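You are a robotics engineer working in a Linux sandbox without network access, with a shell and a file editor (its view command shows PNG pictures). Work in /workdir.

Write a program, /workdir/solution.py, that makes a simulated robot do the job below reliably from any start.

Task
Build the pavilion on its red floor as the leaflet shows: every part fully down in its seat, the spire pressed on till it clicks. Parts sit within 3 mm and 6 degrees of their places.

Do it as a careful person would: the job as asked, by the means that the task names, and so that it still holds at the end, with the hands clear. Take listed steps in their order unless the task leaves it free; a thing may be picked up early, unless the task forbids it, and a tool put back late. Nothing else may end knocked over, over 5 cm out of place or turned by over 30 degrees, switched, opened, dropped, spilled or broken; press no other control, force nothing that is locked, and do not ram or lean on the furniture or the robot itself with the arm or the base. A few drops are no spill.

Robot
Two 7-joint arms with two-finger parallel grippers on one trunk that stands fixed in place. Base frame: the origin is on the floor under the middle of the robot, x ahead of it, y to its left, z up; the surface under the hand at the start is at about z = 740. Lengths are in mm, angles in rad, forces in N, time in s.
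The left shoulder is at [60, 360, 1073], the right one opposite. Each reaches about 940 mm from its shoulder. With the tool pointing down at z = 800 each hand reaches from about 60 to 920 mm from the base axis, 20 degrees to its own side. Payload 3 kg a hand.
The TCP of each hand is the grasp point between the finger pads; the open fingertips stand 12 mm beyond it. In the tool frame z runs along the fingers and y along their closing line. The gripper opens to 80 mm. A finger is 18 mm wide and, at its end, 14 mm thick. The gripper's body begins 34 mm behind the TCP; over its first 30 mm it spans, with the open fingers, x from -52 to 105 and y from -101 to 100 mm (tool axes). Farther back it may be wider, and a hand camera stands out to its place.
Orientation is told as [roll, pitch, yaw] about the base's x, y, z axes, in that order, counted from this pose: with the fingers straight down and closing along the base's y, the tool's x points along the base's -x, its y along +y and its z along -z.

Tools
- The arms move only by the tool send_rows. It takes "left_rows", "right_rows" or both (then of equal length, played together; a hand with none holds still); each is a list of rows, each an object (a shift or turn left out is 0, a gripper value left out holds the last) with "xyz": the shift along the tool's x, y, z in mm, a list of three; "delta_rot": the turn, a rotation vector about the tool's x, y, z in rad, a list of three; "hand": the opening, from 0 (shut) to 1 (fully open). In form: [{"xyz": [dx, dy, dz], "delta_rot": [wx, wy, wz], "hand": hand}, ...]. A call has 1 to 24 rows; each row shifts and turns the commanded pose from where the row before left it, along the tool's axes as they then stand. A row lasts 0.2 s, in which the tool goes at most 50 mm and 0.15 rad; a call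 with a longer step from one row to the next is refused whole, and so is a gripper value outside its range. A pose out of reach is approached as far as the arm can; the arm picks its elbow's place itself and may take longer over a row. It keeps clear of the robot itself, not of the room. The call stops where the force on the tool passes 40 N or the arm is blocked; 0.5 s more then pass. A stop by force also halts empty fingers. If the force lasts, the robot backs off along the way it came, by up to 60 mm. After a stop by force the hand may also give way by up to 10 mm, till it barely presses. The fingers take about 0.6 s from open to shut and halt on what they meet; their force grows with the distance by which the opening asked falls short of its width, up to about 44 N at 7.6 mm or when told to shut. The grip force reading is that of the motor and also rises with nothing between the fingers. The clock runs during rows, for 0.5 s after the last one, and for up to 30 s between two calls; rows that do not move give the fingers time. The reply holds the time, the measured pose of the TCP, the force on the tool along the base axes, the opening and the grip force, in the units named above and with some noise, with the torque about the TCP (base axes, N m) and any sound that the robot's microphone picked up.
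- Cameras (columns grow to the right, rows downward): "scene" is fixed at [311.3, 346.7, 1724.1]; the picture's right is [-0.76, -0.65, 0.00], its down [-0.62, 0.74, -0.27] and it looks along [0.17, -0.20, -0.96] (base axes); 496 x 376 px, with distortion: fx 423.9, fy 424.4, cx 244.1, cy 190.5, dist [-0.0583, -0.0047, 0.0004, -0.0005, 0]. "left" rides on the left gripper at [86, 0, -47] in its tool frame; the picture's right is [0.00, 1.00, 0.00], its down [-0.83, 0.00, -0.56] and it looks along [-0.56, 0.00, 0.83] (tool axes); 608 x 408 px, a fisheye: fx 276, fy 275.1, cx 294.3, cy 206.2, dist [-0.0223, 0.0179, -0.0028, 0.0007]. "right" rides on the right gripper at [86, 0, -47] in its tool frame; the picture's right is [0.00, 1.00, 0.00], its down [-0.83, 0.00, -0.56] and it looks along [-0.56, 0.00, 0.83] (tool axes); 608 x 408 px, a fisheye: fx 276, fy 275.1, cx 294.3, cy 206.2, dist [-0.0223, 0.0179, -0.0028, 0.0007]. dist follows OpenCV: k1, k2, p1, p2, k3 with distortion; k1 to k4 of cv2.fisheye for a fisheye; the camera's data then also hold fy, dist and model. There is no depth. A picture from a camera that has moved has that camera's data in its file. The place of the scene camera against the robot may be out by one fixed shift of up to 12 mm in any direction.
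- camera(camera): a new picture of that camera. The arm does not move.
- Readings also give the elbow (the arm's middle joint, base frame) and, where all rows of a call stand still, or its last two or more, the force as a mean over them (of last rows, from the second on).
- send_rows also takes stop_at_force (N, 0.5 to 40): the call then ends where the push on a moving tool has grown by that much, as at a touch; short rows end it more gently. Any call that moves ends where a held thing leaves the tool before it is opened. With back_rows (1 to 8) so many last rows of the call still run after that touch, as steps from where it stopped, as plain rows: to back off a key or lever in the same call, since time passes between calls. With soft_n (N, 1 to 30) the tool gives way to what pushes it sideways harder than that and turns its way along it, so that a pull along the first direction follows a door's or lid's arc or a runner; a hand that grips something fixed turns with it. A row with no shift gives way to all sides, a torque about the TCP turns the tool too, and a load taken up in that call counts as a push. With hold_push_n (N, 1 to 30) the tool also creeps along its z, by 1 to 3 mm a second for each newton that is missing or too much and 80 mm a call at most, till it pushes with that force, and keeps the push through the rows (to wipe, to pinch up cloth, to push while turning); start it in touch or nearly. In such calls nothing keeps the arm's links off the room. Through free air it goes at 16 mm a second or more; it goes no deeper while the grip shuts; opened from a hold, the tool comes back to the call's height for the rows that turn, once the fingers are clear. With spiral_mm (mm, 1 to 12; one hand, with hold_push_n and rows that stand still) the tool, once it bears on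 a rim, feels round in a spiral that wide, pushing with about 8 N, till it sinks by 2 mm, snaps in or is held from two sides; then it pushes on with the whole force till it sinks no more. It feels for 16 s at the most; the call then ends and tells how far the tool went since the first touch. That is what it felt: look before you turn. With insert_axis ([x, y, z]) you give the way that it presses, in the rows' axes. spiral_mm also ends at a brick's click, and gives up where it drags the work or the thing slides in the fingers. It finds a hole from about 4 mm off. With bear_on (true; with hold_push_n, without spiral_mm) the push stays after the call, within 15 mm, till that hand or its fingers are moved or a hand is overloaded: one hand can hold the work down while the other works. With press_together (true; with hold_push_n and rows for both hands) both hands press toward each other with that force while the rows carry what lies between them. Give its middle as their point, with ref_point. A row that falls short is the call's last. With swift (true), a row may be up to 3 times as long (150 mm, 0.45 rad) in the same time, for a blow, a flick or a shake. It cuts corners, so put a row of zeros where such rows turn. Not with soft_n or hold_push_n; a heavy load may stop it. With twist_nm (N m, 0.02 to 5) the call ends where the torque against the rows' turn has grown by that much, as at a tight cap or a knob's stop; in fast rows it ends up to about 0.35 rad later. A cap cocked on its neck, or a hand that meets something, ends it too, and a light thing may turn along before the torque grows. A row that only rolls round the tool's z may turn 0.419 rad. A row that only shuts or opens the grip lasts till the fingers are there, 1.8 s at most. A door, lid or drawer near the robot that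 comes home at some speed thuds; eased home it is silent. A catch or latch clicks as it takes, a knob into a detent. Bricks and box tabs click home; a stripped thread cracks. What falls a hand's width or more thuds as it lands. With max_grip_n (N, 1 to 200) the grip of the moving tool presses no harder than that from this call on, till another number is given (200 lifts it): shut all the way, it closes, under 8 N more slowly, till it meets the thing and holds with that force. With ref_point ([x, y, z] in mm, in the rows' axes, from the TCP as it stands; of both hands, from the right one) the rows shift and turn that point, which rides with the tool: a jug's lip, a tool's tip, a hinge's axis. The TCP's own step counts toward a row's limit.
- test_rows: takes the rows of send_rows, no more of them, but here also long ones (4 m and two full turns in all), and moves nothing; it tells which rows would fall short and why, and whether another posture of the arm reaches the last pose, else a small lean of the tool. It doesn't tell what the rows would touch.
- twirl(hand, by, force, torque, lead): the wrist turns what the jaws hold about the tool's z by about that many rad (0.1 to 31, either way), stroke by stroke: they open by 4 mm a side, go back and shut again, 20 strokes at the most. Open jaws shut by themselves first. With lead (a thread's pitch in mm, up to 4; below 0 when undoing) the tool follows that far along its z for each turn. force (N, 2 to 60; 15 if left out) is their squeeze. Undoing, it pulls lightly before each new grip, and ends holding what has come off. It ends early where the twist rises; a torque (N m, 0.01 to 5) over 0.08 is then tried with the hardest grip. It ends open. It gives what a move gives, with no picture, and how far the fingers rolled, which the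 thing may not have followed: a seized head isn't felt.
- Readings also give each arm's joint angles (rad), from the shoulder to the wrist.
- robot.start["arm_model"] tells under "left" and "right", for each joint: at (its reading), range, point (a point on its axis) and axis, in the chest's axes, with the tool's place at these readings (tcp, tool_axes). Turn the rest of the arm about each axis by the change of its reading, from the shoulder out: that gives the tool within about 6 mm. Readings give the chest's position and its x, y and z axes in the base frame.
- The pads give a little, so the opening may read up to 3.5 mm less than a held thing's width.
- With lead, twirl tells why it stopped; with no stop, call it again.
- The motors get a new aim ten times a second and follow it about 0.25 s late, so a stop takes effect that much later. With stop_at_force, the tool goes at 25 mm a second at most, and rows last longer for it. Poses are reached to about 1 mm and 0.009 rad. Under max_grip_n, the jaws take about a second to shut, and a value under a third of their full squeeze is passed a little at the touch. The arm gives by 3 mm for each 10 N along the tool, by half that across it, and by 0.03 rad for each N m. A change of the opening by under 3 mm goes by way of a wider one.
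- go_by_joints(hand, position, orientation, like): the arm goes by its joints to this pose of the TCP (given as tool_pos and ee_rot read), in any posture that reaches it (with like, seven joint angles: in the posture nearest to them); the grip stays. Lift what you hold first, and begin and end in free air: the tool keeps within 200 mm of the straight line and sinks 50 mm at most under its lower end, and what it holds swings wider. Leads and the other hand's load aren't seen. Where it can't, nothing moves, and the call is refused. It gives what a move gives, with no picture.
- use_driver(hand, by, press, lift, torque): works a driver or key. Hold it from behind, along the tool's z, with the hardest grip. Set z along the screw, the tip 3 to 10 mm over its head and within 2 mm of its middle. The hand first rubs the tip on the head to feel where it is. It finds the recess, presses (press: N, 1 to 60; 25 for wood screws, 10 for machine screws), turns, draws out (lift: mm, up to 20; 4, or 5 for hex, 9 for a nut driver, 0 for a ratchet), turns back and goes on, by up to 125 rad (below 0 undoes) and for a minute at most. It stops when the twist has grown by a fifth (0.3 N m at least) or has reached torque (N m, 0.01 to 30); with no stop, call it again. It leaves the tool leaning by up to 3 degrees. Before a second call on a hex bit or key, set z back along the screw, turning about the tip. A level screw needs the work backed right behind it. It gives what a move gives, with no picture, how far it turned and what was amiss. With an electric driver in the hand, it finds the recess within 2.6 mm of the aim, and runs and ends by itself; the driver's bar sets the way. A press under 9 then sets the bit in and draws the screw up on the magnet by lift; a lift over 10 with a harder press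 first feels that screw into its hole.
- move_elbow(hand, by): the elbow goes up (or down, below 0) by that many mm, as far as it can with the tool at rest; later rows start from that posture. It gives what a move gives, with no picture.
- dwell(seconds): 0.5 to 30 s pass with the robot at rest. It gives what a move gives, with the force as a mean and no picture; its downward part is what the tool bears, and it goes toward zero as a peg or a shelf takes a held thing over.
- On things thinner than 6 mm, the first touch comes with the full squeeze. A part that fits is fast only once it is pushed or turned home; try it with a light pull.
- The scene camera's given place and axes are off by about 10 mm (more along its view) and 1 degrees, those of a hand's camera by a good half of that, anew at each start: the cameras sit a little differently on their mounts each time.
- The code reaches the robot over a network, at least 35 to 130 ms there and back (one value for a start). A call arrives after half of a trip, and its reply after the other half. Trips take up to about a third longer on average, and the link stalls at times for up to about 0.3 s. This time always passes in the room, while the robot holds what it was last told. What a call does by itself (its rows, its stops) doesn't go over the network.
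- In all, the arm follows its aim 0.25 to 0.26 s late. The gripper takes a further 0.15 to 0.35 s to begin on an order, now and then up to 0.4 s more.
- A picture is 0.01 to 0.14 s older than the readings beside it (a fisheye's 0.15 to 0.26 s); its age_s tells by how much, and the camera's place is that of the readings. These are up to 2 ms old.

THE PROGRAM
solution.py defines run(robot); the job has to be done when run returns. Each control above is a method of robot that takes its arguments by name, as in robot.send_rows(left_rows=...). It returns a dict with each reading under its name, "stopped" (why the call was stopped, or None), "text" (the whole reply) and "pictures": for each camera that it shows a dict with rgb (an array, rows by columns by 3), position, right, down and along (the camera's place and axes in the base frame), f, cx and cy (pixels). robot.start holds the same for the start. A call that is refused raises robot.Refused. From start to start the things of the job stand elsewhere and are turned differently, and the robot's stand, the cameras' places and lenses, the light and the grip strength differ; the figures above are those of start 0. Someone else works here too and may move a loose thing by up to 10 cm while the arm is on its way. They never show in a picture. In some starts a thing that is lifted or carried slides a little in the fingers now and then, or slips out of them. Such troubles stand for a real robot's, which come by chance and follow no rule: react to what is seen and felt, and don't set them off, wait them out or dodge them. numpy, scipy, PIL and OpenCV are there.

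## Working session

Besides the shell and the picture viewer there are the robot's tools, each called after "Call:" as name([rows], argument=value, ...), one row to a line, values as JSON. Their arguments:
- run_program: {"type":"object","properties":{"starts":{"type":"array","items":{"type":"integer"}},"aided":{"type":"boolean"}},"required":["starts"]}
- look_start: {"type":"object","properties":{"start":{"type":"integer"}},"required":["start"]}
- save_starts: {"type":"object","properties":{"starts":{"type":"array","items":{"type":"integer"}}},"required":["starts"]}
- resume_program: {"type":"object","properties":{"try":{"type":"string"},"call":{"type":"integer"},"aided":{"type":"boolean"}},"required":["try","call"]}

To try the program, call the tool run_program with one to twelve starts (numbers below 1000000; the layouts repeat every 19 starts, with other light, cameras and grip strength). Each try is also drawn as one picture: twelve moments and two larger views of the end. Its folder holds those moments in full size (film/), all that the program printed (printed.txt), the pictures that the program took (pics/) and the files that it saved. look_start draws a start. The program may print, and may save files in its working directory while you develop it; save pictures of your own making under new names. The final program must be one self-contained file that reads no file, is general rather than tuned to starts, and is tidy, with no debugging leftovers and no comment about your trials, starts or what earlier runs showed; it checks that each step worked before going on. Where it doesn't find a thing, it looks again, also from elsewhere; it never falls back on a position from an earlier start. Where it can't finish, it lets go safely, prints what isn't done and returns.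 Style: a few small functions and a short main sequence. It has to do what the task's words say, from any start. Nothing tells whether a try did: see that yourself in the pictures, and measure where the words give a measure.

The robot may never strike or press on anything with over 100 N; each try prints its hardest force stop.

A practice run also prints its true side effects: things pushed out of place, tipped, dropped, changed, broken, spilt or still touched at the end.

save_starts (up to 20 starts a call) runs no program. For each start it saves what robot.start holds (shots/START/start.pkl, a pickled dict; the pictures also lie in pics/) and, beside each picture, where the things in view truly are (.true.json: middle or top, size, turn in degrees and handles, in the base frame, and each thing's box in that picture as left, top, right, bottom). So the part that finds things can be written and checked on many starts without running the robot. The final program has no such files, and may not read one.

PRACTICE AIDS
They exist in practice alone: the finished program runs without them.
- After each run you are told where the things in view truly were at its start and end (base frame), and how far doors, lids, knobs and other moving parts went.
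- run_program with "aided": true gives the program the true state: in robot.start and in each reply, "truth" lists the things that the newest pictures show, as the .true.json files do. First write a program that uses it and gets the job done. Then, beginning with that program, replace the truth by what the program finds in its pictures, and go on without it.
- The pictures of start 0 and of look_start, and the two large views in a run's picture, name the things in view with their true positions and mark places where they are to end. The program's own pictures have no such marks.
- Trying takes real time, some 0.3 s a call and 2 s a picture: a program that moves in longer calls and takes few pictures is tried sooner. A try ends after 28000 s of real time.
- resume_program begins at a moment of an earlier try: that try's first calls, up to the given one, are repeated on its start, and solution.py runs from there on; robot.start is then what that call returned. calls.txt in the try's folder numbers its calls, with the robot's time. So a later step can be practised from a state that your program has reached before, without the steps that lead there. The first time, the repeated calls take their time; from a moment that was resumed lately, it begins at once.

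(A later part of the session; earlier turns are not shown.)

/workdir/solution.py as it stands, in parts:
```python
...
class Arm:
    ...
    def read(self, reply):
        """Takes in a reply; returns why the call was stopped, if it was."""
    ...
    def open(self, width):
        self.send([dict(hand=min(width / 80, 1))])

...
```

View /tmp/v/a.png

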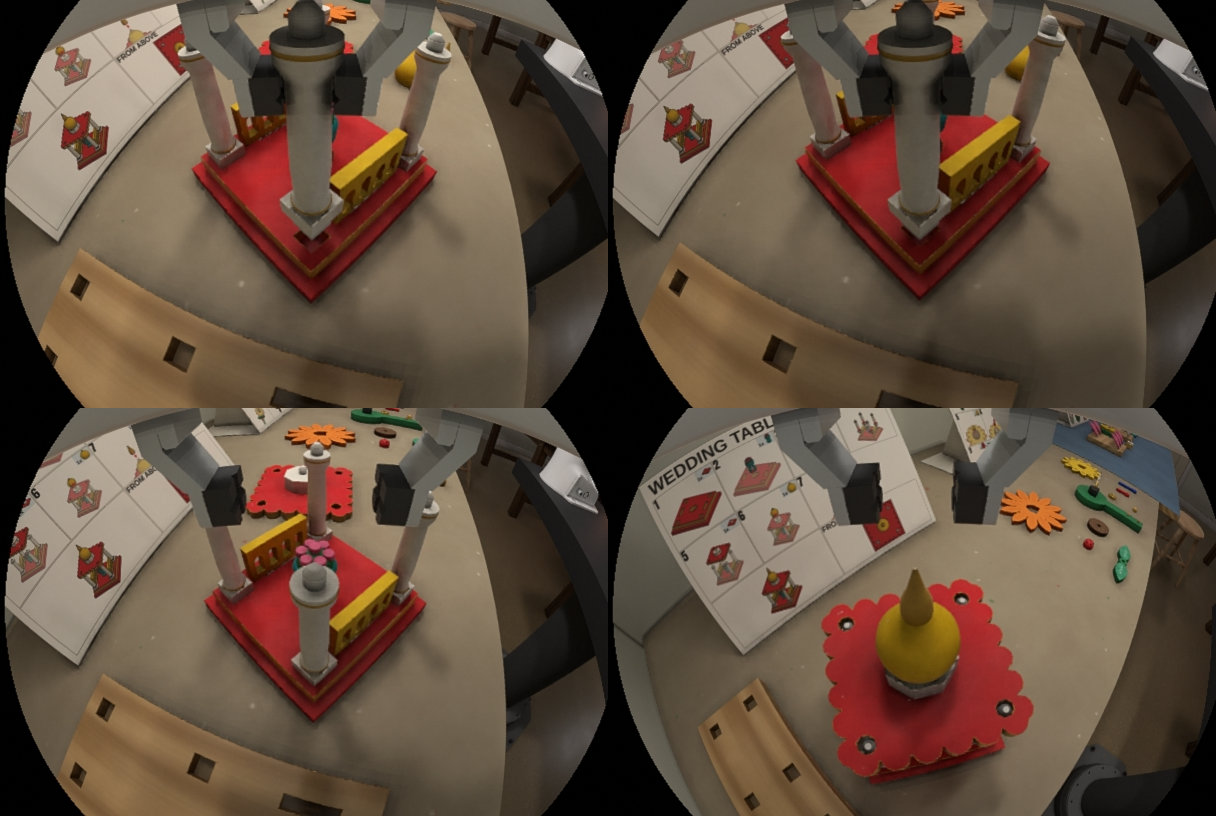

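Call:
run_program(starts=[188,189,190,191,192,193,194,195,196,197,198,199])

```text
start 188: the program ran to its end; ended at 576 s after 323 calls; force stops 0; side effects: none; picture: runs/055_start188/film.png
truly, at the start (base frame, mm): pavilion floor middle [672.0, 247.0, 754.0], turned -158.0 degrees; foam pillar middle [680.0, 486.0, 811.0], turned -82.0 degrees; foam pillar middle [690.0, 415.0, 811.0], turned -82.0 degrees; foam pillar middle [788.0, 502.0, 811.0], turned -82.0 degrees; foam pillar middle [799.0, 431.0, 811.0], turned -82.0 degrees; foam railing middle [596.0, 474.0, 776.0], turned -82.0 degrees; foam railing middle [606.0, 403.0, 776.0], turned -82.0 degrees; flower urn middle [524.0, 18.0, 776.0], turned 176.0 degrees; pavilion roof middle [798.0, -38.0, 763.0], turned -164.0 degrees; onion dome middle [501.0, 228.0, 770.0], turned -157.0 degrees; spire middle [673.0, -26.0, 758.0], turned 117.0 degrees; drying block middle [685.0, 451.0, 751.0], turned -82.0 degrees; leaf pair middle [522.0, -250.0, 746.0], turned -96.0 degrees; foam ladybird middle [607.0, -235.0, 749.0], turned -90.0 degrees; seed disc middle [607.0, -325.0, 746.0], turned -90.0 degrees; large petal ring middle [752.0, -240.0, 745.0], turned -82.0 degrees
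truly, at the end (base frame, mm): pavilion floor middle [670.0, 246.0, 754.0], turned -158.0 degrees; foam pillar middle [641.0, 178.0, 816.0], turned -69.0 degrees; foam pillar middle [700.0, 313.0, 816.0], turned -69.0 degrees; foam pillar middle [737.0, 216.0, 816.0], turned -69.0 degrees; foam pillar middle [602.0, 276.0, 816.0], turned -67.0 degrees; foam railing middle [718.0, 265.0, 781.0], turned -158.0 degrees; foam railing middle [622.0, 226.0, 781.0], turned -159.0 degrees; flower urn middle [670.0, 246.0, 789.0], turned 172.0 degrees; pavilion roof middle [670.0, 246.0, 891.0], turned -159.0 degrees; onion dome middle [670.0, 246.0, 932.0], turned 165.0 degrees; spire middle [670.0, 246.0, 970.0], turned 124.0 degrees; drying block middle [685.0, 451.0, 751.0], turned -82.0 degrees; leaflet middle [1005.0, 273.0, 873.0], turned -90.0 degrees
The pavilion is built.

start 189: the program ran to its end; ended at 570 s after 320 calls; force stops 0; side effects: none; picture: runs/055_start189/film.png
truly, at the start (base frame, mm): pavilion floor middle [513.0, 171.0, 754.0], turned 79.0 degrees; foam pillar middle [489.0, 410.0, 811.0], turned -84.0 degrees; foam pillar middle [496.0, 339.0, 811.0], turned -84.0 degrees; foam pillar middle [598.0, 422.0, 811.0], turned -84.0 degrees; foam pillar middle [605.0, 351.0, 811.0], turned -84.0 degrees; foam railing middle [404.0, 402.0, 776.0], turned -84.0 degrees; foam railing middle [412.0, 330.0, 776.0], turned -84.0 degrees; flower urn middle [356.0, -148.0, 776.0], turned 82.0 degrees; pavilion roof middle [665.0, -84.0, 763.0], turned 80.0 degrees; onion dome middle [451.0, -68.0, 770.0], turned -166.0 degrees; spire middle [421.0, 47.0, 758.0], turned 123.0 degrees; drying block middle [492.0,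 375.0, 751.0], turned -84.0 degrees; large petal ring middle [602.0, -290.0, 745.0], turned -82.0 degrees; leaflet middle [836.0, 273.0, 873.0], turned -87.0 degrees; foam ladybird middle [457.0, -285.0, 749.0], turned -90.0 degrees
truly, at the end (base frame, mm): pavilion floor middle [514.0, 171.0, 754.0], turned 79.0 degrees; foam pillar middle [555.0, 111.0, 816.0], turned 79.0 degrees; foam pillar middle [473.0, 232.0, 816.0], turned -101.0 degrees; foam pillar middle [576.0, 213.0, 816.0], turned -102.0 degrees; foam pillar middle [453.0, 131.0, 816.0], turned -101.0 degrees; foam railing middle [524.0, 222.0, 781.0], turned -101.0 degrees; foam railing middle [505.0, 120.0, 781.0], turned -101.0 degrees; flower urn middle [515.0, 172.0, 789.0], turned 85.0 degrees; pavilion roof middle [514.0, 172.0, 891.0], turned 79.0 degrees; onion dome middle [514.0, 172.0, 932.0], turned -132.0 degrees; spire middle [514.0, 172.0, 970.0], turned 139.0 degrees; clock stalk middle [455.0, -500.0, 787.0], turned -90.0 degrees; drying block middle [492.0, 375.0, 751.0], turned -84.0 degrees; seed disc middle [457.0, -375.0, 746.0], turned -90.0 degrees; leaf pair middle [372.0, -300.0, 746.0], turned -96.0 degrees; leaflet middle [836.0, 273.0, 873.0], turned -87.0 degrees
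The pavilion is built.

start 190: the program ran to its end; ended at 618 s after 328 calls; force stops 0; side effects: none; picture: runs/055_start190/film.png
truly, at the start (base frame, mm): pavilion floor middle [445.0, 219.0, 754.0], turned -13.0 degrees; foam pillar middle [557.0, 453.0, 811.0], turned -90.0 degrees; foam pillar middle [557.0, 381.0, 811.0], turned -90.0 degrees; foam pillar middle [667.0, 453.0, 811.0], turned -90.0 degrees; foam pillar middle [667.0, 381.0, 811.0], turned -90.0 degrees; foam railing middle [472.0, 452.0, 776.0], turned -90.0 degrees; foam railing middle [472.0, 380.0, 776.0], turned -90.0 degrees; flower urn middle [609.0, 89.0, 776.0], turned 125.0 degrees; pavilion roof middle [409.0, 16.0, 763.0], turned -98.0 degrees; onion dome middle [403.0, -127.0, 770.0], turned -92.0 degrees; spire middle [563.0, -61.0, 758.0], turned -49.0 degrees; drying block middle [557.0, 417.0, 751.0], turned -90.0 degrees; leaflet middle [838.0, 245.0, 873.0], turned -93.0 degrees; large petal ring middle [602.0, -290.0, 745.0], turned -82.0 degrees; foam ladybird middle [457.0, -285.0, 749.0], turned -90.0 degrees
truly, at the end (base frame, mm): pavilion floor middle [445.0, 218.0, 754.0], turned -13.0 degrees; foam pillar middle [508.0, 257.0, 816.0], turned 77.0 degrees; foam pillar middle [383.0, 179.0, 816.0], turned -104.0 degrees; foam pillar middle [406.0, 280.0, 816.0], turned 166.0 degrees; foam pillar middle [484.0, 156.0, 816.0], turned -103.0 degrees; foam railing middle [495.0, 207.0, 781.0], turned 167.0 degrees; flower urn middle [445.0, 218.0, 789.0], turned 127.0 degrees; pavilion roof middle [445.0, 218.0, 891.0], turned -102.0 degrees; onion dome middle [446.0, 218.0, 932.0], turned -70.0 degrees; spire middle [446.0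, 218.0, 970.0], turned -47.0 degrees; clock stalk middle [455.0, -500.0, 787.0], turned -90.0 degrees; seed disc middle [457.0, -375.0, 746.0], turned -90.0 degrees; leaf pair middle [372.0, -300.0, 746.0], turned -96.0 degrees; drying block middle [574.0, 401.0, 751.0], turned -86.0 degrees; foam ladybird middle [457.0, -285.0, 749.0], turned -90.0 degrees
The pavilion is built.

start 191: the program ran to its end; ended at 560 s after 318 calls; force stops 0; side effects: none; picture: runs/055_start191/film.png
truly, at the start (base frame, mm): pavilion floor middle [657.0, 224.0, 754.0], turned -142.0 degrees; foam pillar middle [627.0, 471.0, 811.0], turned -97.0 degrees; foam pillar middle [618.0, 400.0, 811.0], turned -97.0 degrees; foam pillar middle [736.0, 457.0, 811.0], turned -97.0 degrees; foam pillar middle [727.0, 386.0, 811.0], turned -97.0 degrees; foam railing middle [543.0, 482.0, 776.0], turned -97.0 degrees; foam railing middle [534.0, 410.0, 776.0], turned -97.0 degrees; flower urn middle [460.0, 260.0, 776.0], turned 124.0 degrees; pavilion roof middle [766.0, -31.0, 763.0], turned 86.0 degrees; onion dome middle [558.0, 55.0, 770.0], turned 79.0 degrees; spire middle [575.0, -13.0, 758.0], turned 131.0 degrees; drying block middle [623.0, 435.0, 751.0], turned -97.0 degrees; foam ladybird middle [557.0, -235.0, 749.0], turned -90.0 degrees; leaf pair middle [472.0, -250.0, 746.0], turned -96.0 degrees; large petal ring middle [702.0, -240.0, 745.0], turned -82.0 degrees; seed disc middle [557.0, -325.0, 746.0], turned -90.0 degrees
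truly, at the end (base frame, mm): pavilion floor middle [658.0, 222.0, 754.0], turned -142.0 degrees; foam pillar middle [731.0, 212.0, 816.0], turned -142.0 degrees; foam pillar middle [585.0, 231.0, 816.0], turned -52.0 degrees; foam pillar middle [649.0, 149.0, 816.0], turned -52.0 degrees; foam pillar middle [667.0, 295.0, 816.0], turned -52.0 degrees; foam railing middle [699.0, 254.0, 781.0], turned -142.0 degrees; foam railing middle [617.0, 189.0, 781.0], turned -142.0 degrees; flower urn middle [658.0, 222.0, 789.0], turned 118.0 degrees; pavilion roof middle [657.0, 222.0, 891.0], turned 38.0 degrees; onion dome middle [658.0, 221.0, 932.0], turned 117.0 degrees; spire middle [658.0, 221.0, 970.0], turned 125.0 degrees; leaflet middle [936.0, 314.0, 873.0], turned -103.0 degrees; drying block middle [623.0, 435.0, 751.0], turned -97.0 degrees; clock stalk middle [555.0, -450.0, 787.0], turned -90.0 degrees
The pavilion is built.

start 192: the program ran to its end; ended at 558 s after 323 calls; force stops 0; side effects: none; picture: runs/055_start192/film.png
truly, at the start (base frame, mm): pavilion floor middle [650.0, 233.0, 754.0], turned -174.0 degrees; foam pillar middle [633.0, 502.0, 811.0], turned -123.0 degrees; foam pillar middle [594.0, 441.0, 811.0], turned -123.0 degrees; foam pillar middle [726.0, 442.0, 811.0], turned -123.0 degrees; foam pillar middle [686.0, 381.0, 811.0], turned -123.0 degrees; foam railing middle [562.0, 548.0, 776.0], turned -123.0 degrees; foam railing middle [523.0, 488.0, 776.0], turned -123.0 degrees; flower urn middle [461.0, 137.0, 776.0], turned 94.0 degrees; pavilion roof middle [721.0, 18.0, 763.0], turned -111.0 degrees; onion dome middle [501.0, 6.0, 770.0], turned -140.0 degrees; spire middle [560.0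, 72.0, 758.0], turned 116.0 degrees; foam ladybird middle [557.0, -185.0, 749.0], turned -90.0 degrees; leaf pair middle [472.0, -200.0, 746.0], turned -96.0 degrees; drying block middle [614.0, 472.0, 751.0], turned -123.0 degrees; seed disc middle [557.0, -275.0, 746.0], turned -90.0 degrees; large petal ring middle [702.0, -190.0, 745.0], turned -82.0 degrees
truly, at the end (base frame, mm): pavilion floor middle [649.0, 232.0, 754.0], turned -175.0 degrees; foam pillar middle [705.0, 185.0, 816.0], turned -85.0 degrees; foam pillar middle [593.0, 279.0, 816.0], turned -85.0 degrees; foam pillar middle [602.0, 175.0, 816.0], turned -175.0 degrees; foam pillar middle [696.0, 288.0, 816.0], turned -175.0 degrees; foam railing middle [700.0, 236.0, 781.0], turned -175.0 degrees; foam railing middle [596.0, 227.0, 781.0], turned 5.0 degrees; flower urn middle [648.0, 232.0, 789.0], turned 81.0 degrees; pavilion roof middle [649.0, 232.0, 891.0], turned -85.0 degrees; onion dome middle [649.0, 231.0, 932.0], turned -90.0 degrees; spire middle [649.0, 231.0, 970.0], turned 121.0 degrees; leaflet middle [909.0, 356.0, 873.0], turned -96.0 degrees; drying block middle [614.0, 472.0, 751.0], turned -123.0 degrees
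The pavilion is built.

start 193: the program ran to its end; ended at 589 s after 331 calls; force stops 0; side effects: none; picture: runs/055_start193/film.png
truly, at the start (base frame, mm): pavilion floor middle [694.0, 172.0, 754.0], turned -87.0 degrees; foam pillar middle [575.0, 438.0, 811.0], turned -80.0 degrees; foam pillar middle [588.0, 367.0, 811.0], turned -80.0 degrees; foam pillar middle [683.0, 457.0, 811.0], turned -80.0 degrees; foam pillar middle [696.0, 386.0, 811.0], turned -80.0 degrees; foam railing middle [491.0, 423.0, 776.0], turned -80.0 degrees; foam railing middle [504.0, 352.0, 776.0], turned -80.0 degrees; flower urn middle [493.0, 24.0, 776.0], turned 44.0 degrees; pavilion roof middle [696.0, -68.0, 763.0], turned -115.0 degrees; onion dome middle [564.0, 231.0, 770.0], turned -88.0 degrees; spire middle [555.0, 128.0, 758.0], turned -40.0 degrees; foam ladybird middle [557.0, -285.0, 749.0], turned -90.0 degrees; large petal ring middle [702.0, -290.0, 745.0], turned -82.0 degrees; leaf pair middle [472.0, -300.0, 746.0], turned -96.0 degrees; drying block middle [581.0, 402.0, 751.0], turned -80.0 degrees
truly, at the end (base frame, mm): pavilion floor middle [695.0, 172.0, 754.0], turned -87.0 degrees; foam pillar middle [750.0, 122.0, 816.0], turned -88.0 degrees; foam pillar middle [641.0, 221.0, 816.0], turned -88.0 degrees; foam pillar middle [745.0, 226.0, 816.0], turned 93.0 degrees; foam pillar middle [646.0, 118.0, 816.0], turned -87.0 degrees; foam railing middle [692.0, 224.0, 781.0], turned 92.0 degrees; foam railing middle [697.0, 120.0, 781.0], turned -87.0 degrees; flower urn middle [695.0, 173.0, 789.0], turned 47.0 degrees; pavilion roof middle [696.0, 171.0, 891.0], turned -87.0 degrees; onion dome middle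 [697.0, 171.0, 932.0], turned -175.0 degrees; spire middle [697.0, 171.0, 970.0], turned -37.0 degrees; leaflet middle [947.0, 146.0, 873.0], turned -92.0 degrees; drying block middle [581.0, 402.0, 751.0], turned -80.0 degrees; leaf pair middle [472.0, -300.0, 746.0], turned -96.0 degrees; clock stalk middle [555.0, -500.0, 787.0], turned -90.0 degrees; seed disc middle [557.0, -375.0, 746.0], turned -90.0 degrees
The pavilion is built.

start 194: the program ran to its end; ended at 729 s after 367 calls; force stops 0; side effects: none; picture: runs/055_start194/film.png
truly, at the start (base frame, mm): pavilion floor middle [705.0, 204.0, 754.0], turned -80.0 degrees; foam pillar middle [696.0, 448.0, 811.0], turned -83.0 degrees; foam pillar middle [705.0, 377.0, 811.0], turned -83.0 degrees; foam pillar middle [806.0, 461.0, 811.0], turned -83.0 degrees; foam pillar middle [814.0, 390.0, 811.0], turned -83.0 degrees; foam railing middle [612.0, 438.0, 776.0], turned -83.0 degrees; foam railing middle [621.0, 366.0, 776.0], turned -83.0 degrees; flower urn middle [569.0, 141.0, 776.0], turned 104.0 degrees; pavilion roof middle [773.0, -32.0, 763.0], turned 49.0 degrees; onion dome middle [595.0, -197.0, 770.0], turned 177.0 degrees; spire middle [632.0, -17.0, 758.0], turned 140.0 degrees; drying block middle [701.0, 412.0, 751.0], turned -83.0 degrees; foam ladybird middle [607.0, -285.0, 749.0], turned -90.0 degrees; large petal ring middle [752.0, -290.0, 745.0], turned -82.0 degrees; leaflet middle [1006.0, 77.0, 873.0], turned -90.0 degrees; leaf pair middle [522.0, -300.0, 746.0], turned -96.0 degrees
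truly, at the end (base frame, mm): pavilion floor middle [706.0, 194.0, 754.0], turned -80.0 degrees; foam pillar middle [766.0, 152.0, 816.0], turned 10.0 degrees; foam pillar middle [646.0, 235.0, 816.0], turned -80.0 degrees; foam pillar middle [748.0, 254.0, 816.0], turned 10.0 degrees; foam pillar middle [664.0, 133.0, 816.0], turned -80.0 degrees; foam railing middle [697.0, 245.0, 781.0], turned 100.0 degrees; foam railing middle [715.0, 143.0, 781.0], turned -80.0 degrees; flower urn middle [706.0, 193.0, 789.0], turned 100.0 degrees; pavilion roof middle [707.0, 194.0, 891.0], turned 10.0 degrees; onion dome middle [707.0, 194.0, 932.0], turned 146.0 degrees; spire middle [707.0, 194.0, 970.0], turned 135.0 degrees; drying block middle [701.0, 412.0, 751.0], turned -83.0 degrees; leaflet middle [1006.0, 77.0, 873.0], turned -90.0 degrees
Trouble: the dome is not where it was
The pavilion is built.

start 195: the program ran to its end; ended at 612 s after 340 calls; force stops 0; side effects: none; picture: runs/055_start195/film.png
truly, at the start (base frame, mm): pavilion floor middle [711.0, 163.0, 754.0], turned 78.0 degrees; foam pillar middle [697.0, 441.0, 811.0], turned -100.0 degrees; foam pillar middle [684.0, 370.0, 811.0], turned -100.0 degrees; foam pillar middle [805.0, 421.0, 811.0], turned -100.0 degrees; foam pillar middle [792.0, 350.0, 811.0], turned -100.0 degrees; foam railing middle [613.0, 456.0, 776.0], turned -100.0 degrees; foam railing middle [600.0, 385.0, 776.0], turned -100.0 degrees; flower urn middle [567.0, -157.0, 776.0], turned -122.0 degrees; pavilion roof middle [750.0, -56.0, 763.0], turned -143.0 degrees; onion dome middle [582.0, -22.0, 770.0], turned -89.0 degrees; spire middle [501.0, 150.0, 758.0], turned 169.0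 degrees; drying block middle [690.0, 406.0, 751.0], turned -100.0 degrees; foam ladybird middle [607.0, -285.0, 749.0], turned -90.0 degrees; leaf pair middle [522.0, -300.0, 746.0], turned -96.0 degrees
truly, at the end (base frame, mm): pavilion floor middle [712.0, 162.0, 754.0], turned 78.0 degrees; foam pillar middle [773.0, 201.0, 816.0], turned -102.0 degrees; foam pillar middle [650.0, 123.0, 816.0], turned -102.0 degrees; foam pillar middle [751.0, 100.0, 816.0], turned -102.0 degrees; foam pillar middle [672.0, 224.0, 816.0], turned -102.0 degrees; foam railing middle [723.0, 213.0, 781.0], turned -102.0 degrees; foam railing middle [701.0, 112.0, 781.0], turned -103.0 degrees; flower urn middle [712.0, 162.0, 789.0], turned -120.0 degrees; pavilion roof middle [712.0, 161.0, 891.0], turned -102.0 degrees; onion dome middle [712.0, 162.0, 932.0], turned -56.0 degrees; spire middle [712.0, 162.0, 970.0], turned 172.0 degrees; drying block middle [683.0, 388.0, 751.0], turned -94.0 degrees; leaflet middle [1023.0, 262.0, 873.0], turned -87.0 degrees
The pavilion is built.

start 196: the program ran to its end; ended at 691 s after 375 calls; force stops 0; side effects: none; picture: runs/055_start196/film.png
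truly, at the start (base frame, mm): pavilion floor middle [630.0, 171.0, 754.0], turned -92.0 degrees; foam pillar middle [655.0, 397.0, 811.0], turned -102.0 degrees; foam pillar middle [640.0, 327.0, 811.0], turned -102.0 degrees; foam pillar middle [762.0, 375.0, 811.0], turned -102.0 degrees; foam pillar middle [748.0, 304.0, 811.0], turned -102.0 degrees; foam railing middle [571.0, 415.0, 776.0], turned -102.0 degrees; foam railing middle [557.0, 344.0, 776.0], turned -102.0 degrees; flower urn middle [445.0, 313.0, 776.0], turned -11.0 degrees; pavilion roof middle [746.0, -24.0, 763.0], turned -103.0 degrees; onion dome middle [472.0, 93.0, 770.0], turned 135.0 degrees; spire middle [586.0, -3.0, 758.0], turned 83.0 degrees; foam ladybird middle [557.0, -285.0, 749.0], turned -90.0 degrees; leaf pair middle [472.0, -300.0, 746.0], turned -96.0 degrees; drying block middle [647.0, 362.0, 751.0], turned -102.0 degrees; large petal ring middle [702.0, -290.0, 745.0], turned -82.0 degrees; seed disc middle [557.0, -375.0, 746.0], turned -90.0 degrees
truly, at the end (base frame, mm): pavilion floor middle [631.0, 161.0, 754.0], turned -92.0 degrees; foam pillar middle [685.0, 211.0, 816.0], turned -91.0 degrees; foam pillar middle [577.0, 112.0, 816.0], turned -93.0 degrees; foam pillar middle [681.0, 107.0, 816.0], turned -91.0 degrees; foam pillar middle [580.0, 215.0, 816.0], turned -92.0 degrees; foam railing middle [633.0, 213.0, 781.0], turned -92.0 degrees; foam railing middle [628.0, 109.0, 781.0], turned 88.0 degrees; flower urn middle [630.0, 161.0, 789.0], turned -13.0 degrees; pavilion roof middle [631.0, 161.0, 891.0], turned -92.0 degrees; onion dome middle [631.0, 160.0, 932.0], turned 163.0 degrees; spire middle [631.0, 160.0, 970.0], turned 82.0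 degrees; drying block middle [649.0, 376.0, 751.0], turned -100.0 degrees; leaflet middle [961.0, 152.0, 873.0], turned -94.0 degrees; leaf pair middle [472.0, -300.0, 746.0], turned -96.0 degrees; clock stalk middle [555.0, -500.0, 787.0], turned -90.0 degrees
The pavilion is built.

start 197: the program ran to its end; ended at 649 s after 338 calls; force stops 0; side effects: none; picture: runs/055_start197/film.png
truly, at the start (base frame, mm): pavilion floor middle [638.0, 260.0, 754.0], turned 19.0 degrees; foam pillar middle [529.0, 509.0, 811.0], turned -101.0 degrees; foam pillar middle [515.0, 439.0, 811.0], turned -101.0 degrees; foam pillar middle [637.0, 488.0, 811.0], turned -101.0 degrees; foam pillar middle [622.0, 417.0, 811.0], turned -101.0 degrees; foam railing middle [445.0, 526.0, 776.0], turned -101.0 degrees; foam railing middle [431.0, 455.0, 776.0], turned -101.0 degrees; flower urn middle [416.0, 257.0, 776.0], turned -36.0 degrees; pavilion roof middle [552.0, 49.0, 763.0], turned -71.0 degrees; onion dome middle [396.0, 63.0, 770.0], turned 92.0 degrees; spire middle [495.0, 253.0, 758.0], turned -140.0 degrees; drying block middle [522.0, 474.0, 751.0], turned -101.0 degrees; foam ladybird middle [507.0, -185.0, 749.0], turned -90.0 degrees; leaf pair middle [422.0, -200.0, 746.0], turned -96.0 degrees
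truly, at the end (base frame, mm): pavilion floor middle [638.0, 262.0, 754.0], turned 18.0 degrees; foam pillar middle [704.0, 229.0, 816.0], turned -73.0 degrees; foam pillar middle [572.0, 294.0, 816.0], turned -72.0 degrees; foam pillar middle [606.0, 197.0, 816.0], turned -72.0 degrees; foam pillar middle [671.0, 328.0, 816.0], turned -71.0 degrees; foam railing middle [688.0, 278.0, 781.0], turned -162.0 degrees; foam railing middle [588.0, 245.0, 781.0], turned 19.0 degrees; flower urn middle [638.0, 262.0, 789.0], turned -32.0 degrees; pavilion roof middle [639.0, 262.0, 891.0], turned -71.0 degrees; onion dome middle [639.0, 262.0, 932.0], turned 72.0 degrees; spire middle [639.0, 262.0, 970.0], turned -137.0 degrees; leaflet middle [899.0, 340.0, 873.0], turned -93.0 degrees; drying block middle [522.0, 474.0, 751.0], turned -101.0 degrees; clock stalk middle [505.0, -400.0, 787.0], turned -90.0 degrees
Trouble: the dome is not where it was
The pavilion is built.

start 198: the program ran to its end; ended at 832 s after 399 calls; force stops 0; side effects: none; picture: runs/055_start198/film.png
truly, at the start (base frame, mm): pavilion floor middle [548.0, 228.0, 754.0], turned -93.0 degrees; foam pillar middle [520.0, 514.0, 811.0], turned -82.0 degrees; foam pillar middle [530.0, 443.0, 811.0], turned -82.0 degrees; foam pillar middle [629.0, 530.0, 811.0], turned -82.0 degrees; foam pillar middle [639.0, 459.0, 811.0], turned -82.0 degrees; foam railing middle [436.0, 502.0, 776.0], turned -82.0 degrees; foam railing middle [446.0, 430.0, 776.0], turned -82.0 degrees; flower urn middle [408.0, 326.0, 776.0], turned 114.0 degrees; pavilion roof middle [724.0, -8.0, 763.0], turned 171.0 degrees; onion dome middle [458.0, 18.0, 770.0], turned 115.0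 degrees; spire middle [623.0, 114.0, 758.0], turned 58.0 degrees; drying block middle [525.0, 478.0, 751.0], turned -82.0 degrees; foam ladybird middle [507.0, -235.0, 749.0], turned -90.0 degrees; leaf pair middle [422.0, -250.0, 746.0], turned -96.0 degrees
truly, at the end (base frame, mm): pavilion floor middle [548.0, 224.0, 754.0], turned -93.0 degrees; foam pillar middle [597.0, 170.0, 816.0], turned -93.0 degrees; foam pillar middle [498.0, 279.0, 816.0], turned -93.0 degrees; foam pillar middle [603.0, 273.0, 816.0], turned 87.0 degrees; foam pillar middle [494.0, 175.0, 816.0], turned -93.0 degrees; foam railing middle [551.0, 276.0, 781.0], turned -93.0 degrees; foam railing middle [546.0, 172.0, 781.0], turned -93.0 degrees; flower urn middle [548.0, 225.0, 789.0], turned 111.0 degrees; pavilion roof middle [548.0, 224.0, 891.0], turned 177.0 degrees; onion dome middle [547.0, 224.0, 932.0], turned 156.0 degrees; spire middle [547.0, 224.0, 970.0], turned 85.0 degrees; drying block middle [525.0, 462.0, 751.0], turned -76.0 degrees; clock stalk middle [505.0, -450.0, 787.0], turned -90.0 degrees; seed disc middle [507.0, -325.0, 746.0], turned -90.0 degrees; leaf pair middle [422.0, -250.0, 746.0], turned -96.0 degrees
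The pavilion is built.

start 199: the program ran to its end; ended at 627 s after 339 calls; force stops 0; side effects: none; picture: runs/055_start199/film.png
truly, at the start (base frame, mm): pavilion floor middle [657.0, 228.0, 754.0], turned 147.0 degrees; foam pillar middle [710.0, 492.0, 811.0], turned -97.0 degrees; foam pillar middle [700.0, 420.0, 811.0], turned -97.0 degrees; foam pillar middle [819.0, 478.0, 811.0], turned -97.0 degrees; foam pillar middle [810.0, 406.0, 811.0], turned -97.0 degrees; foam railing middle [625.0, 503.0, 776.0], turned -97.0 degrees; foam railing middle [616.0, 431.0, 776.0], turned -97.0 degrees; flower urn middle [820.0, 270.0, 776.0], turned 36.0 degrees; pavilion roof middle [723.0, 18.0, 763.0], turned -83.0 degrees; onion dome middle [563.0, 20.0, 770.0], turned 102.0 degrees; spire middle [495.0, -97.0, 758.0], turned -168.0 degrees; foam ladybird middle [607.0, -235.0, 749.0], turned -90.0 degrees; large petal ring middle [752.0, -240.0, 745.0], turned -82.0 degrees; leaf pair middle [522.0, -250.0, 746.0], turned -96.0 degrees; drying block middle [705.0, 456.0, 751.0], turned -97.0 degrees; seed disc middle [607.0, -325.0, 746.0], turned -90.0 degrees
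truly, at the end (base frame, mm): pavilion floor middle [657.0, 227.0, 754.0], turned 147.0 degrees; foam pillar middle [641.0, 299.0, 816.0], turned -123.0 degrees; foam pillar middle [673.0, 155.0, 816.0], turned -123.0 degrees; foam pillar middle [729.0, 243.0, 816.0], turned -123.0 degrees; foam pillar middle [586.0, 212.0, 816.0], turned -123.0 degrees; foam railing middle [613.0, 255.0, 781.0], turned 147.0 degrees; flower urn middle [657.0, 228.0, 789.0], turned 34.0 degrees; pavilion roof middle [658.0, 228.0, 891.0], turned -123.0 degrees; onion dome middle [659.0, 227.0, 932.0], turned 114.0 degrees; spire middle [659.0, 227.0, 970.0], turned -155.0 degrees; drying block middle [704.0, 435.0, 751.0], turned -94.0 degrees; leaflet middle [981.0, 153.0, 873.0], turned -93.0 degrees
The pavilion is built.
```

```bash
cd /workdir; cmp solution.py runs/055_start199/solution.py && echo same
python3 - <<'E'
src=open('/tmp/m.py').read(); loop=src[src.index('for k,'):]
import numpy as np
D={188:((670,246,-158),[(641,178,-69),(700,313,-69),(737,216,-69),(602,276,-67)],[(718,265,-158),(622,226,-159)],(670,246),(670,246,-159),(670,246),(670,246)),
189:((514,171,79),[(555,111,79),(473,232,-101),(576,213,-102),(453,131,-101)],[(524,222,-101),(505,120,-101)],(515,172),(514,172,79),(514,172),(514,172)),
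190:((445,218,-13),[(508,257,77),(383,179,-104),(406,280,166),(484,156,-103)],[(495,207,167)],(445,218),(445,218,-102),(446,218),(446,218)),
191:((658,222,-142),[(731,212,-142),(585,231,-52),(649,149,-52),(667,295,-52)],[(699,254,-142),(617,189,-142)],(658,222),(657,222,38),(658,221),(658,221)),
192:((649,232,-175),[(705,185,-85),(593,279,-85),(602,175,-175),(696,288,-175)],[(700,236,-175),(596,227,5)],(648,232),(649,232,-85),(649,231),(649,231)),
193:((695,172,-87),[(750,122,-88),(641,221,-88),(745,226,93),(646,118,-87)],[(692,224,92),(697,120,-87)],(695,173),(696,171,-87),(697,171),(697,171)),
194:((706,194,-80),[(766,152,10),(646,235,-80),(748,254,10),(664,133,-80)],[(697,245,100),(715,143,-80)],(706,193),(707,194,10),(707,194),(707,194)),
195:((712,162,78),[(773,201,-102),(650,123,-102),(751,100,-102),(672,224,-102)],[(723,213,-102),(701,112,-103)],(712,162),(712,161,-102),(712,162),(712,162)),
196:((631,161,-92),[(685,211,-91),(577,112,-93),(681,107,-91),(580,215,-92)],[(633,213,-92),(628,109,88)],(630,161),(631,161,-92),(631,160),(631,160)),
197:((638,262,18),[(704,229,-73),(572,294,-72),(606,197,-72),(671,328,-71)],[(688,278,-162),(588,245,19)],(638,262),(639,262,-71),(639,262),(639,262)),
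198:((548,224,-93),[(597,170,-93),(498,279,-93),(603,273,87),(494,175,-93)],[(551,276,-93),(546,172,-93)],(548,225),(548,224,177),(547,224),(547,224)),
199:((657,227,147),[(641,299,-123),(673,155,-123),(729,243,-123),(586,212,-123)],[(613,255,147)],(657,228),(658,228,-123),(659,227),(659,227))}
exec(loop)
import glob,cv2
ims=[]
for s,i in ((190,-28),(199,-28)):
    f=sorted(glob.glob('/workdir/runs/055_start%d/pics/*_left.png'%s)); ims.append(cv2.imread(f[i])[::-1,::-1])
cv2.imwrite('/tmp/v/a.png',np.hstack(ims))
for s in (194,197):
    f=sorted(glob.glob('/workdir/runs/055_start%d/pics/*_left.png'%s)); print(s,len(f))
    t=[cv2.resize(cv2.imread(x)[::-1,::-1],None,fx=.4,fy=.4) for x in f[-30:-10]]
    cv2.imwrite('/tmp/v/b%d.png'%s,np.vstack([np.hstack(t[k:k+5]) for k in range(0,20,5)]))
E
```

```text
same
188 worst mm 1.4 worst deg 1
189 worst mm 1.4 worst deg 1
190 worst mm 1.0 worst deg 1
191 worst mm 1.0 worst deg 0
192 worst mm 1.3 worst deg 0
193 worst mm 2.2 worst deg 1
194 worst mm 1.2 worst deg 0
195 worst mm 1.3 worst deg 1
196 worst mm 1.2 worst deg 1
197 worst mm 1.5 worst deg 1
198 worst mm 1.0 worst deg 0
199 worst mm 2.0 worst deg 0
194 117
197 109
```

View /tmp/v/a.png

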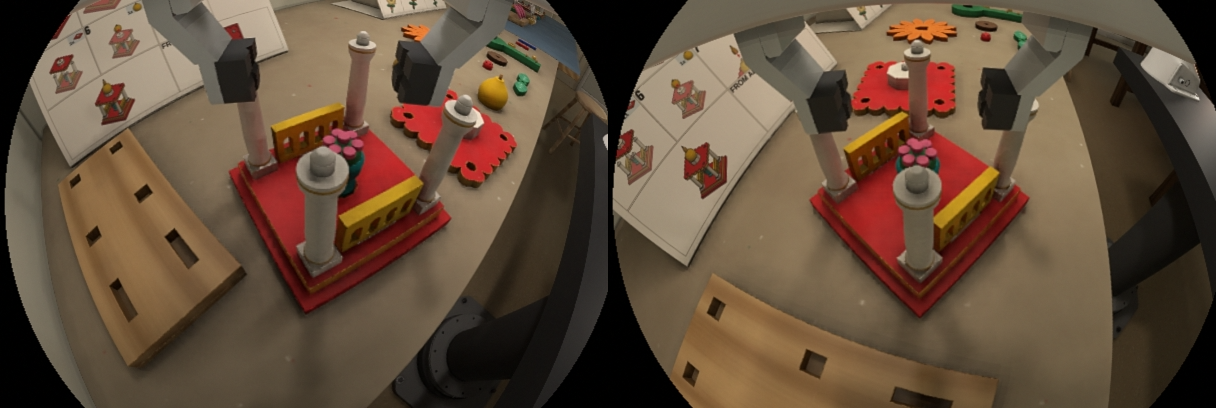

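View /tmp/v/b194.png

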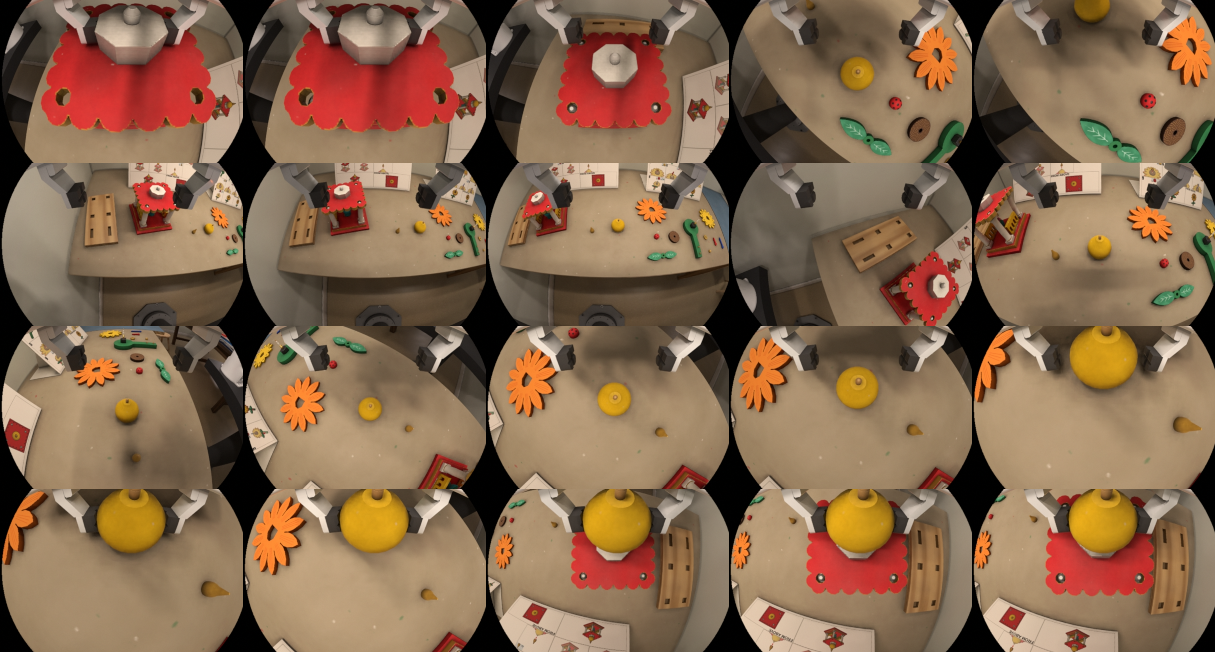

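View /tmp/v/b197.png

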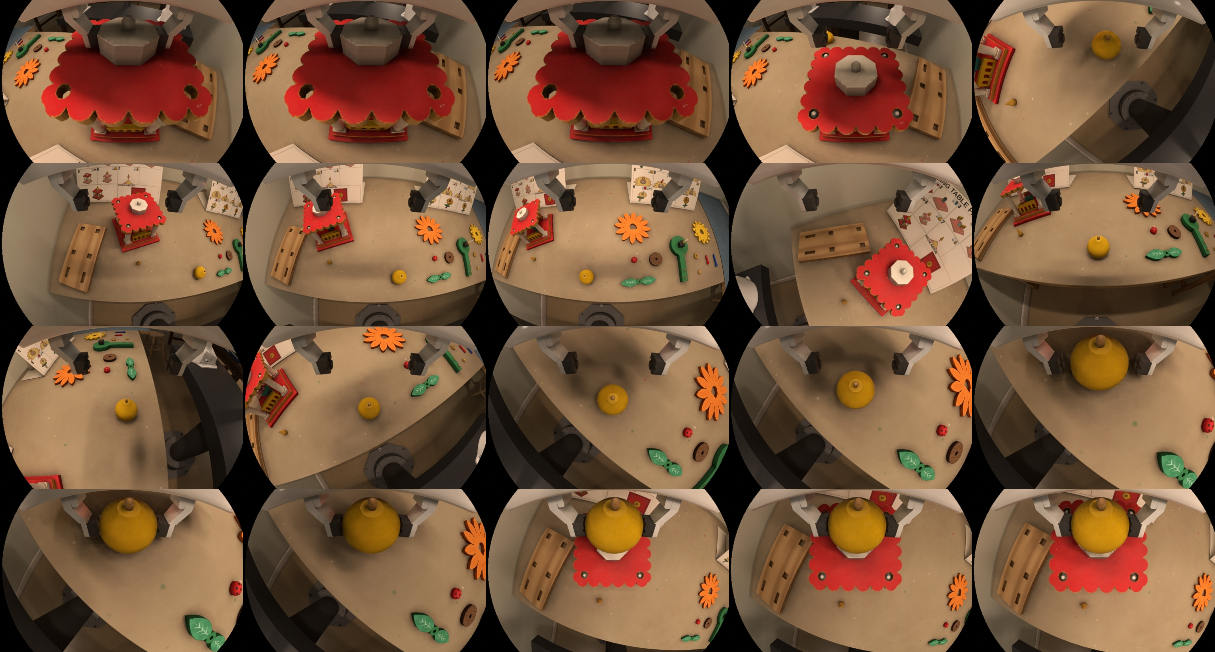

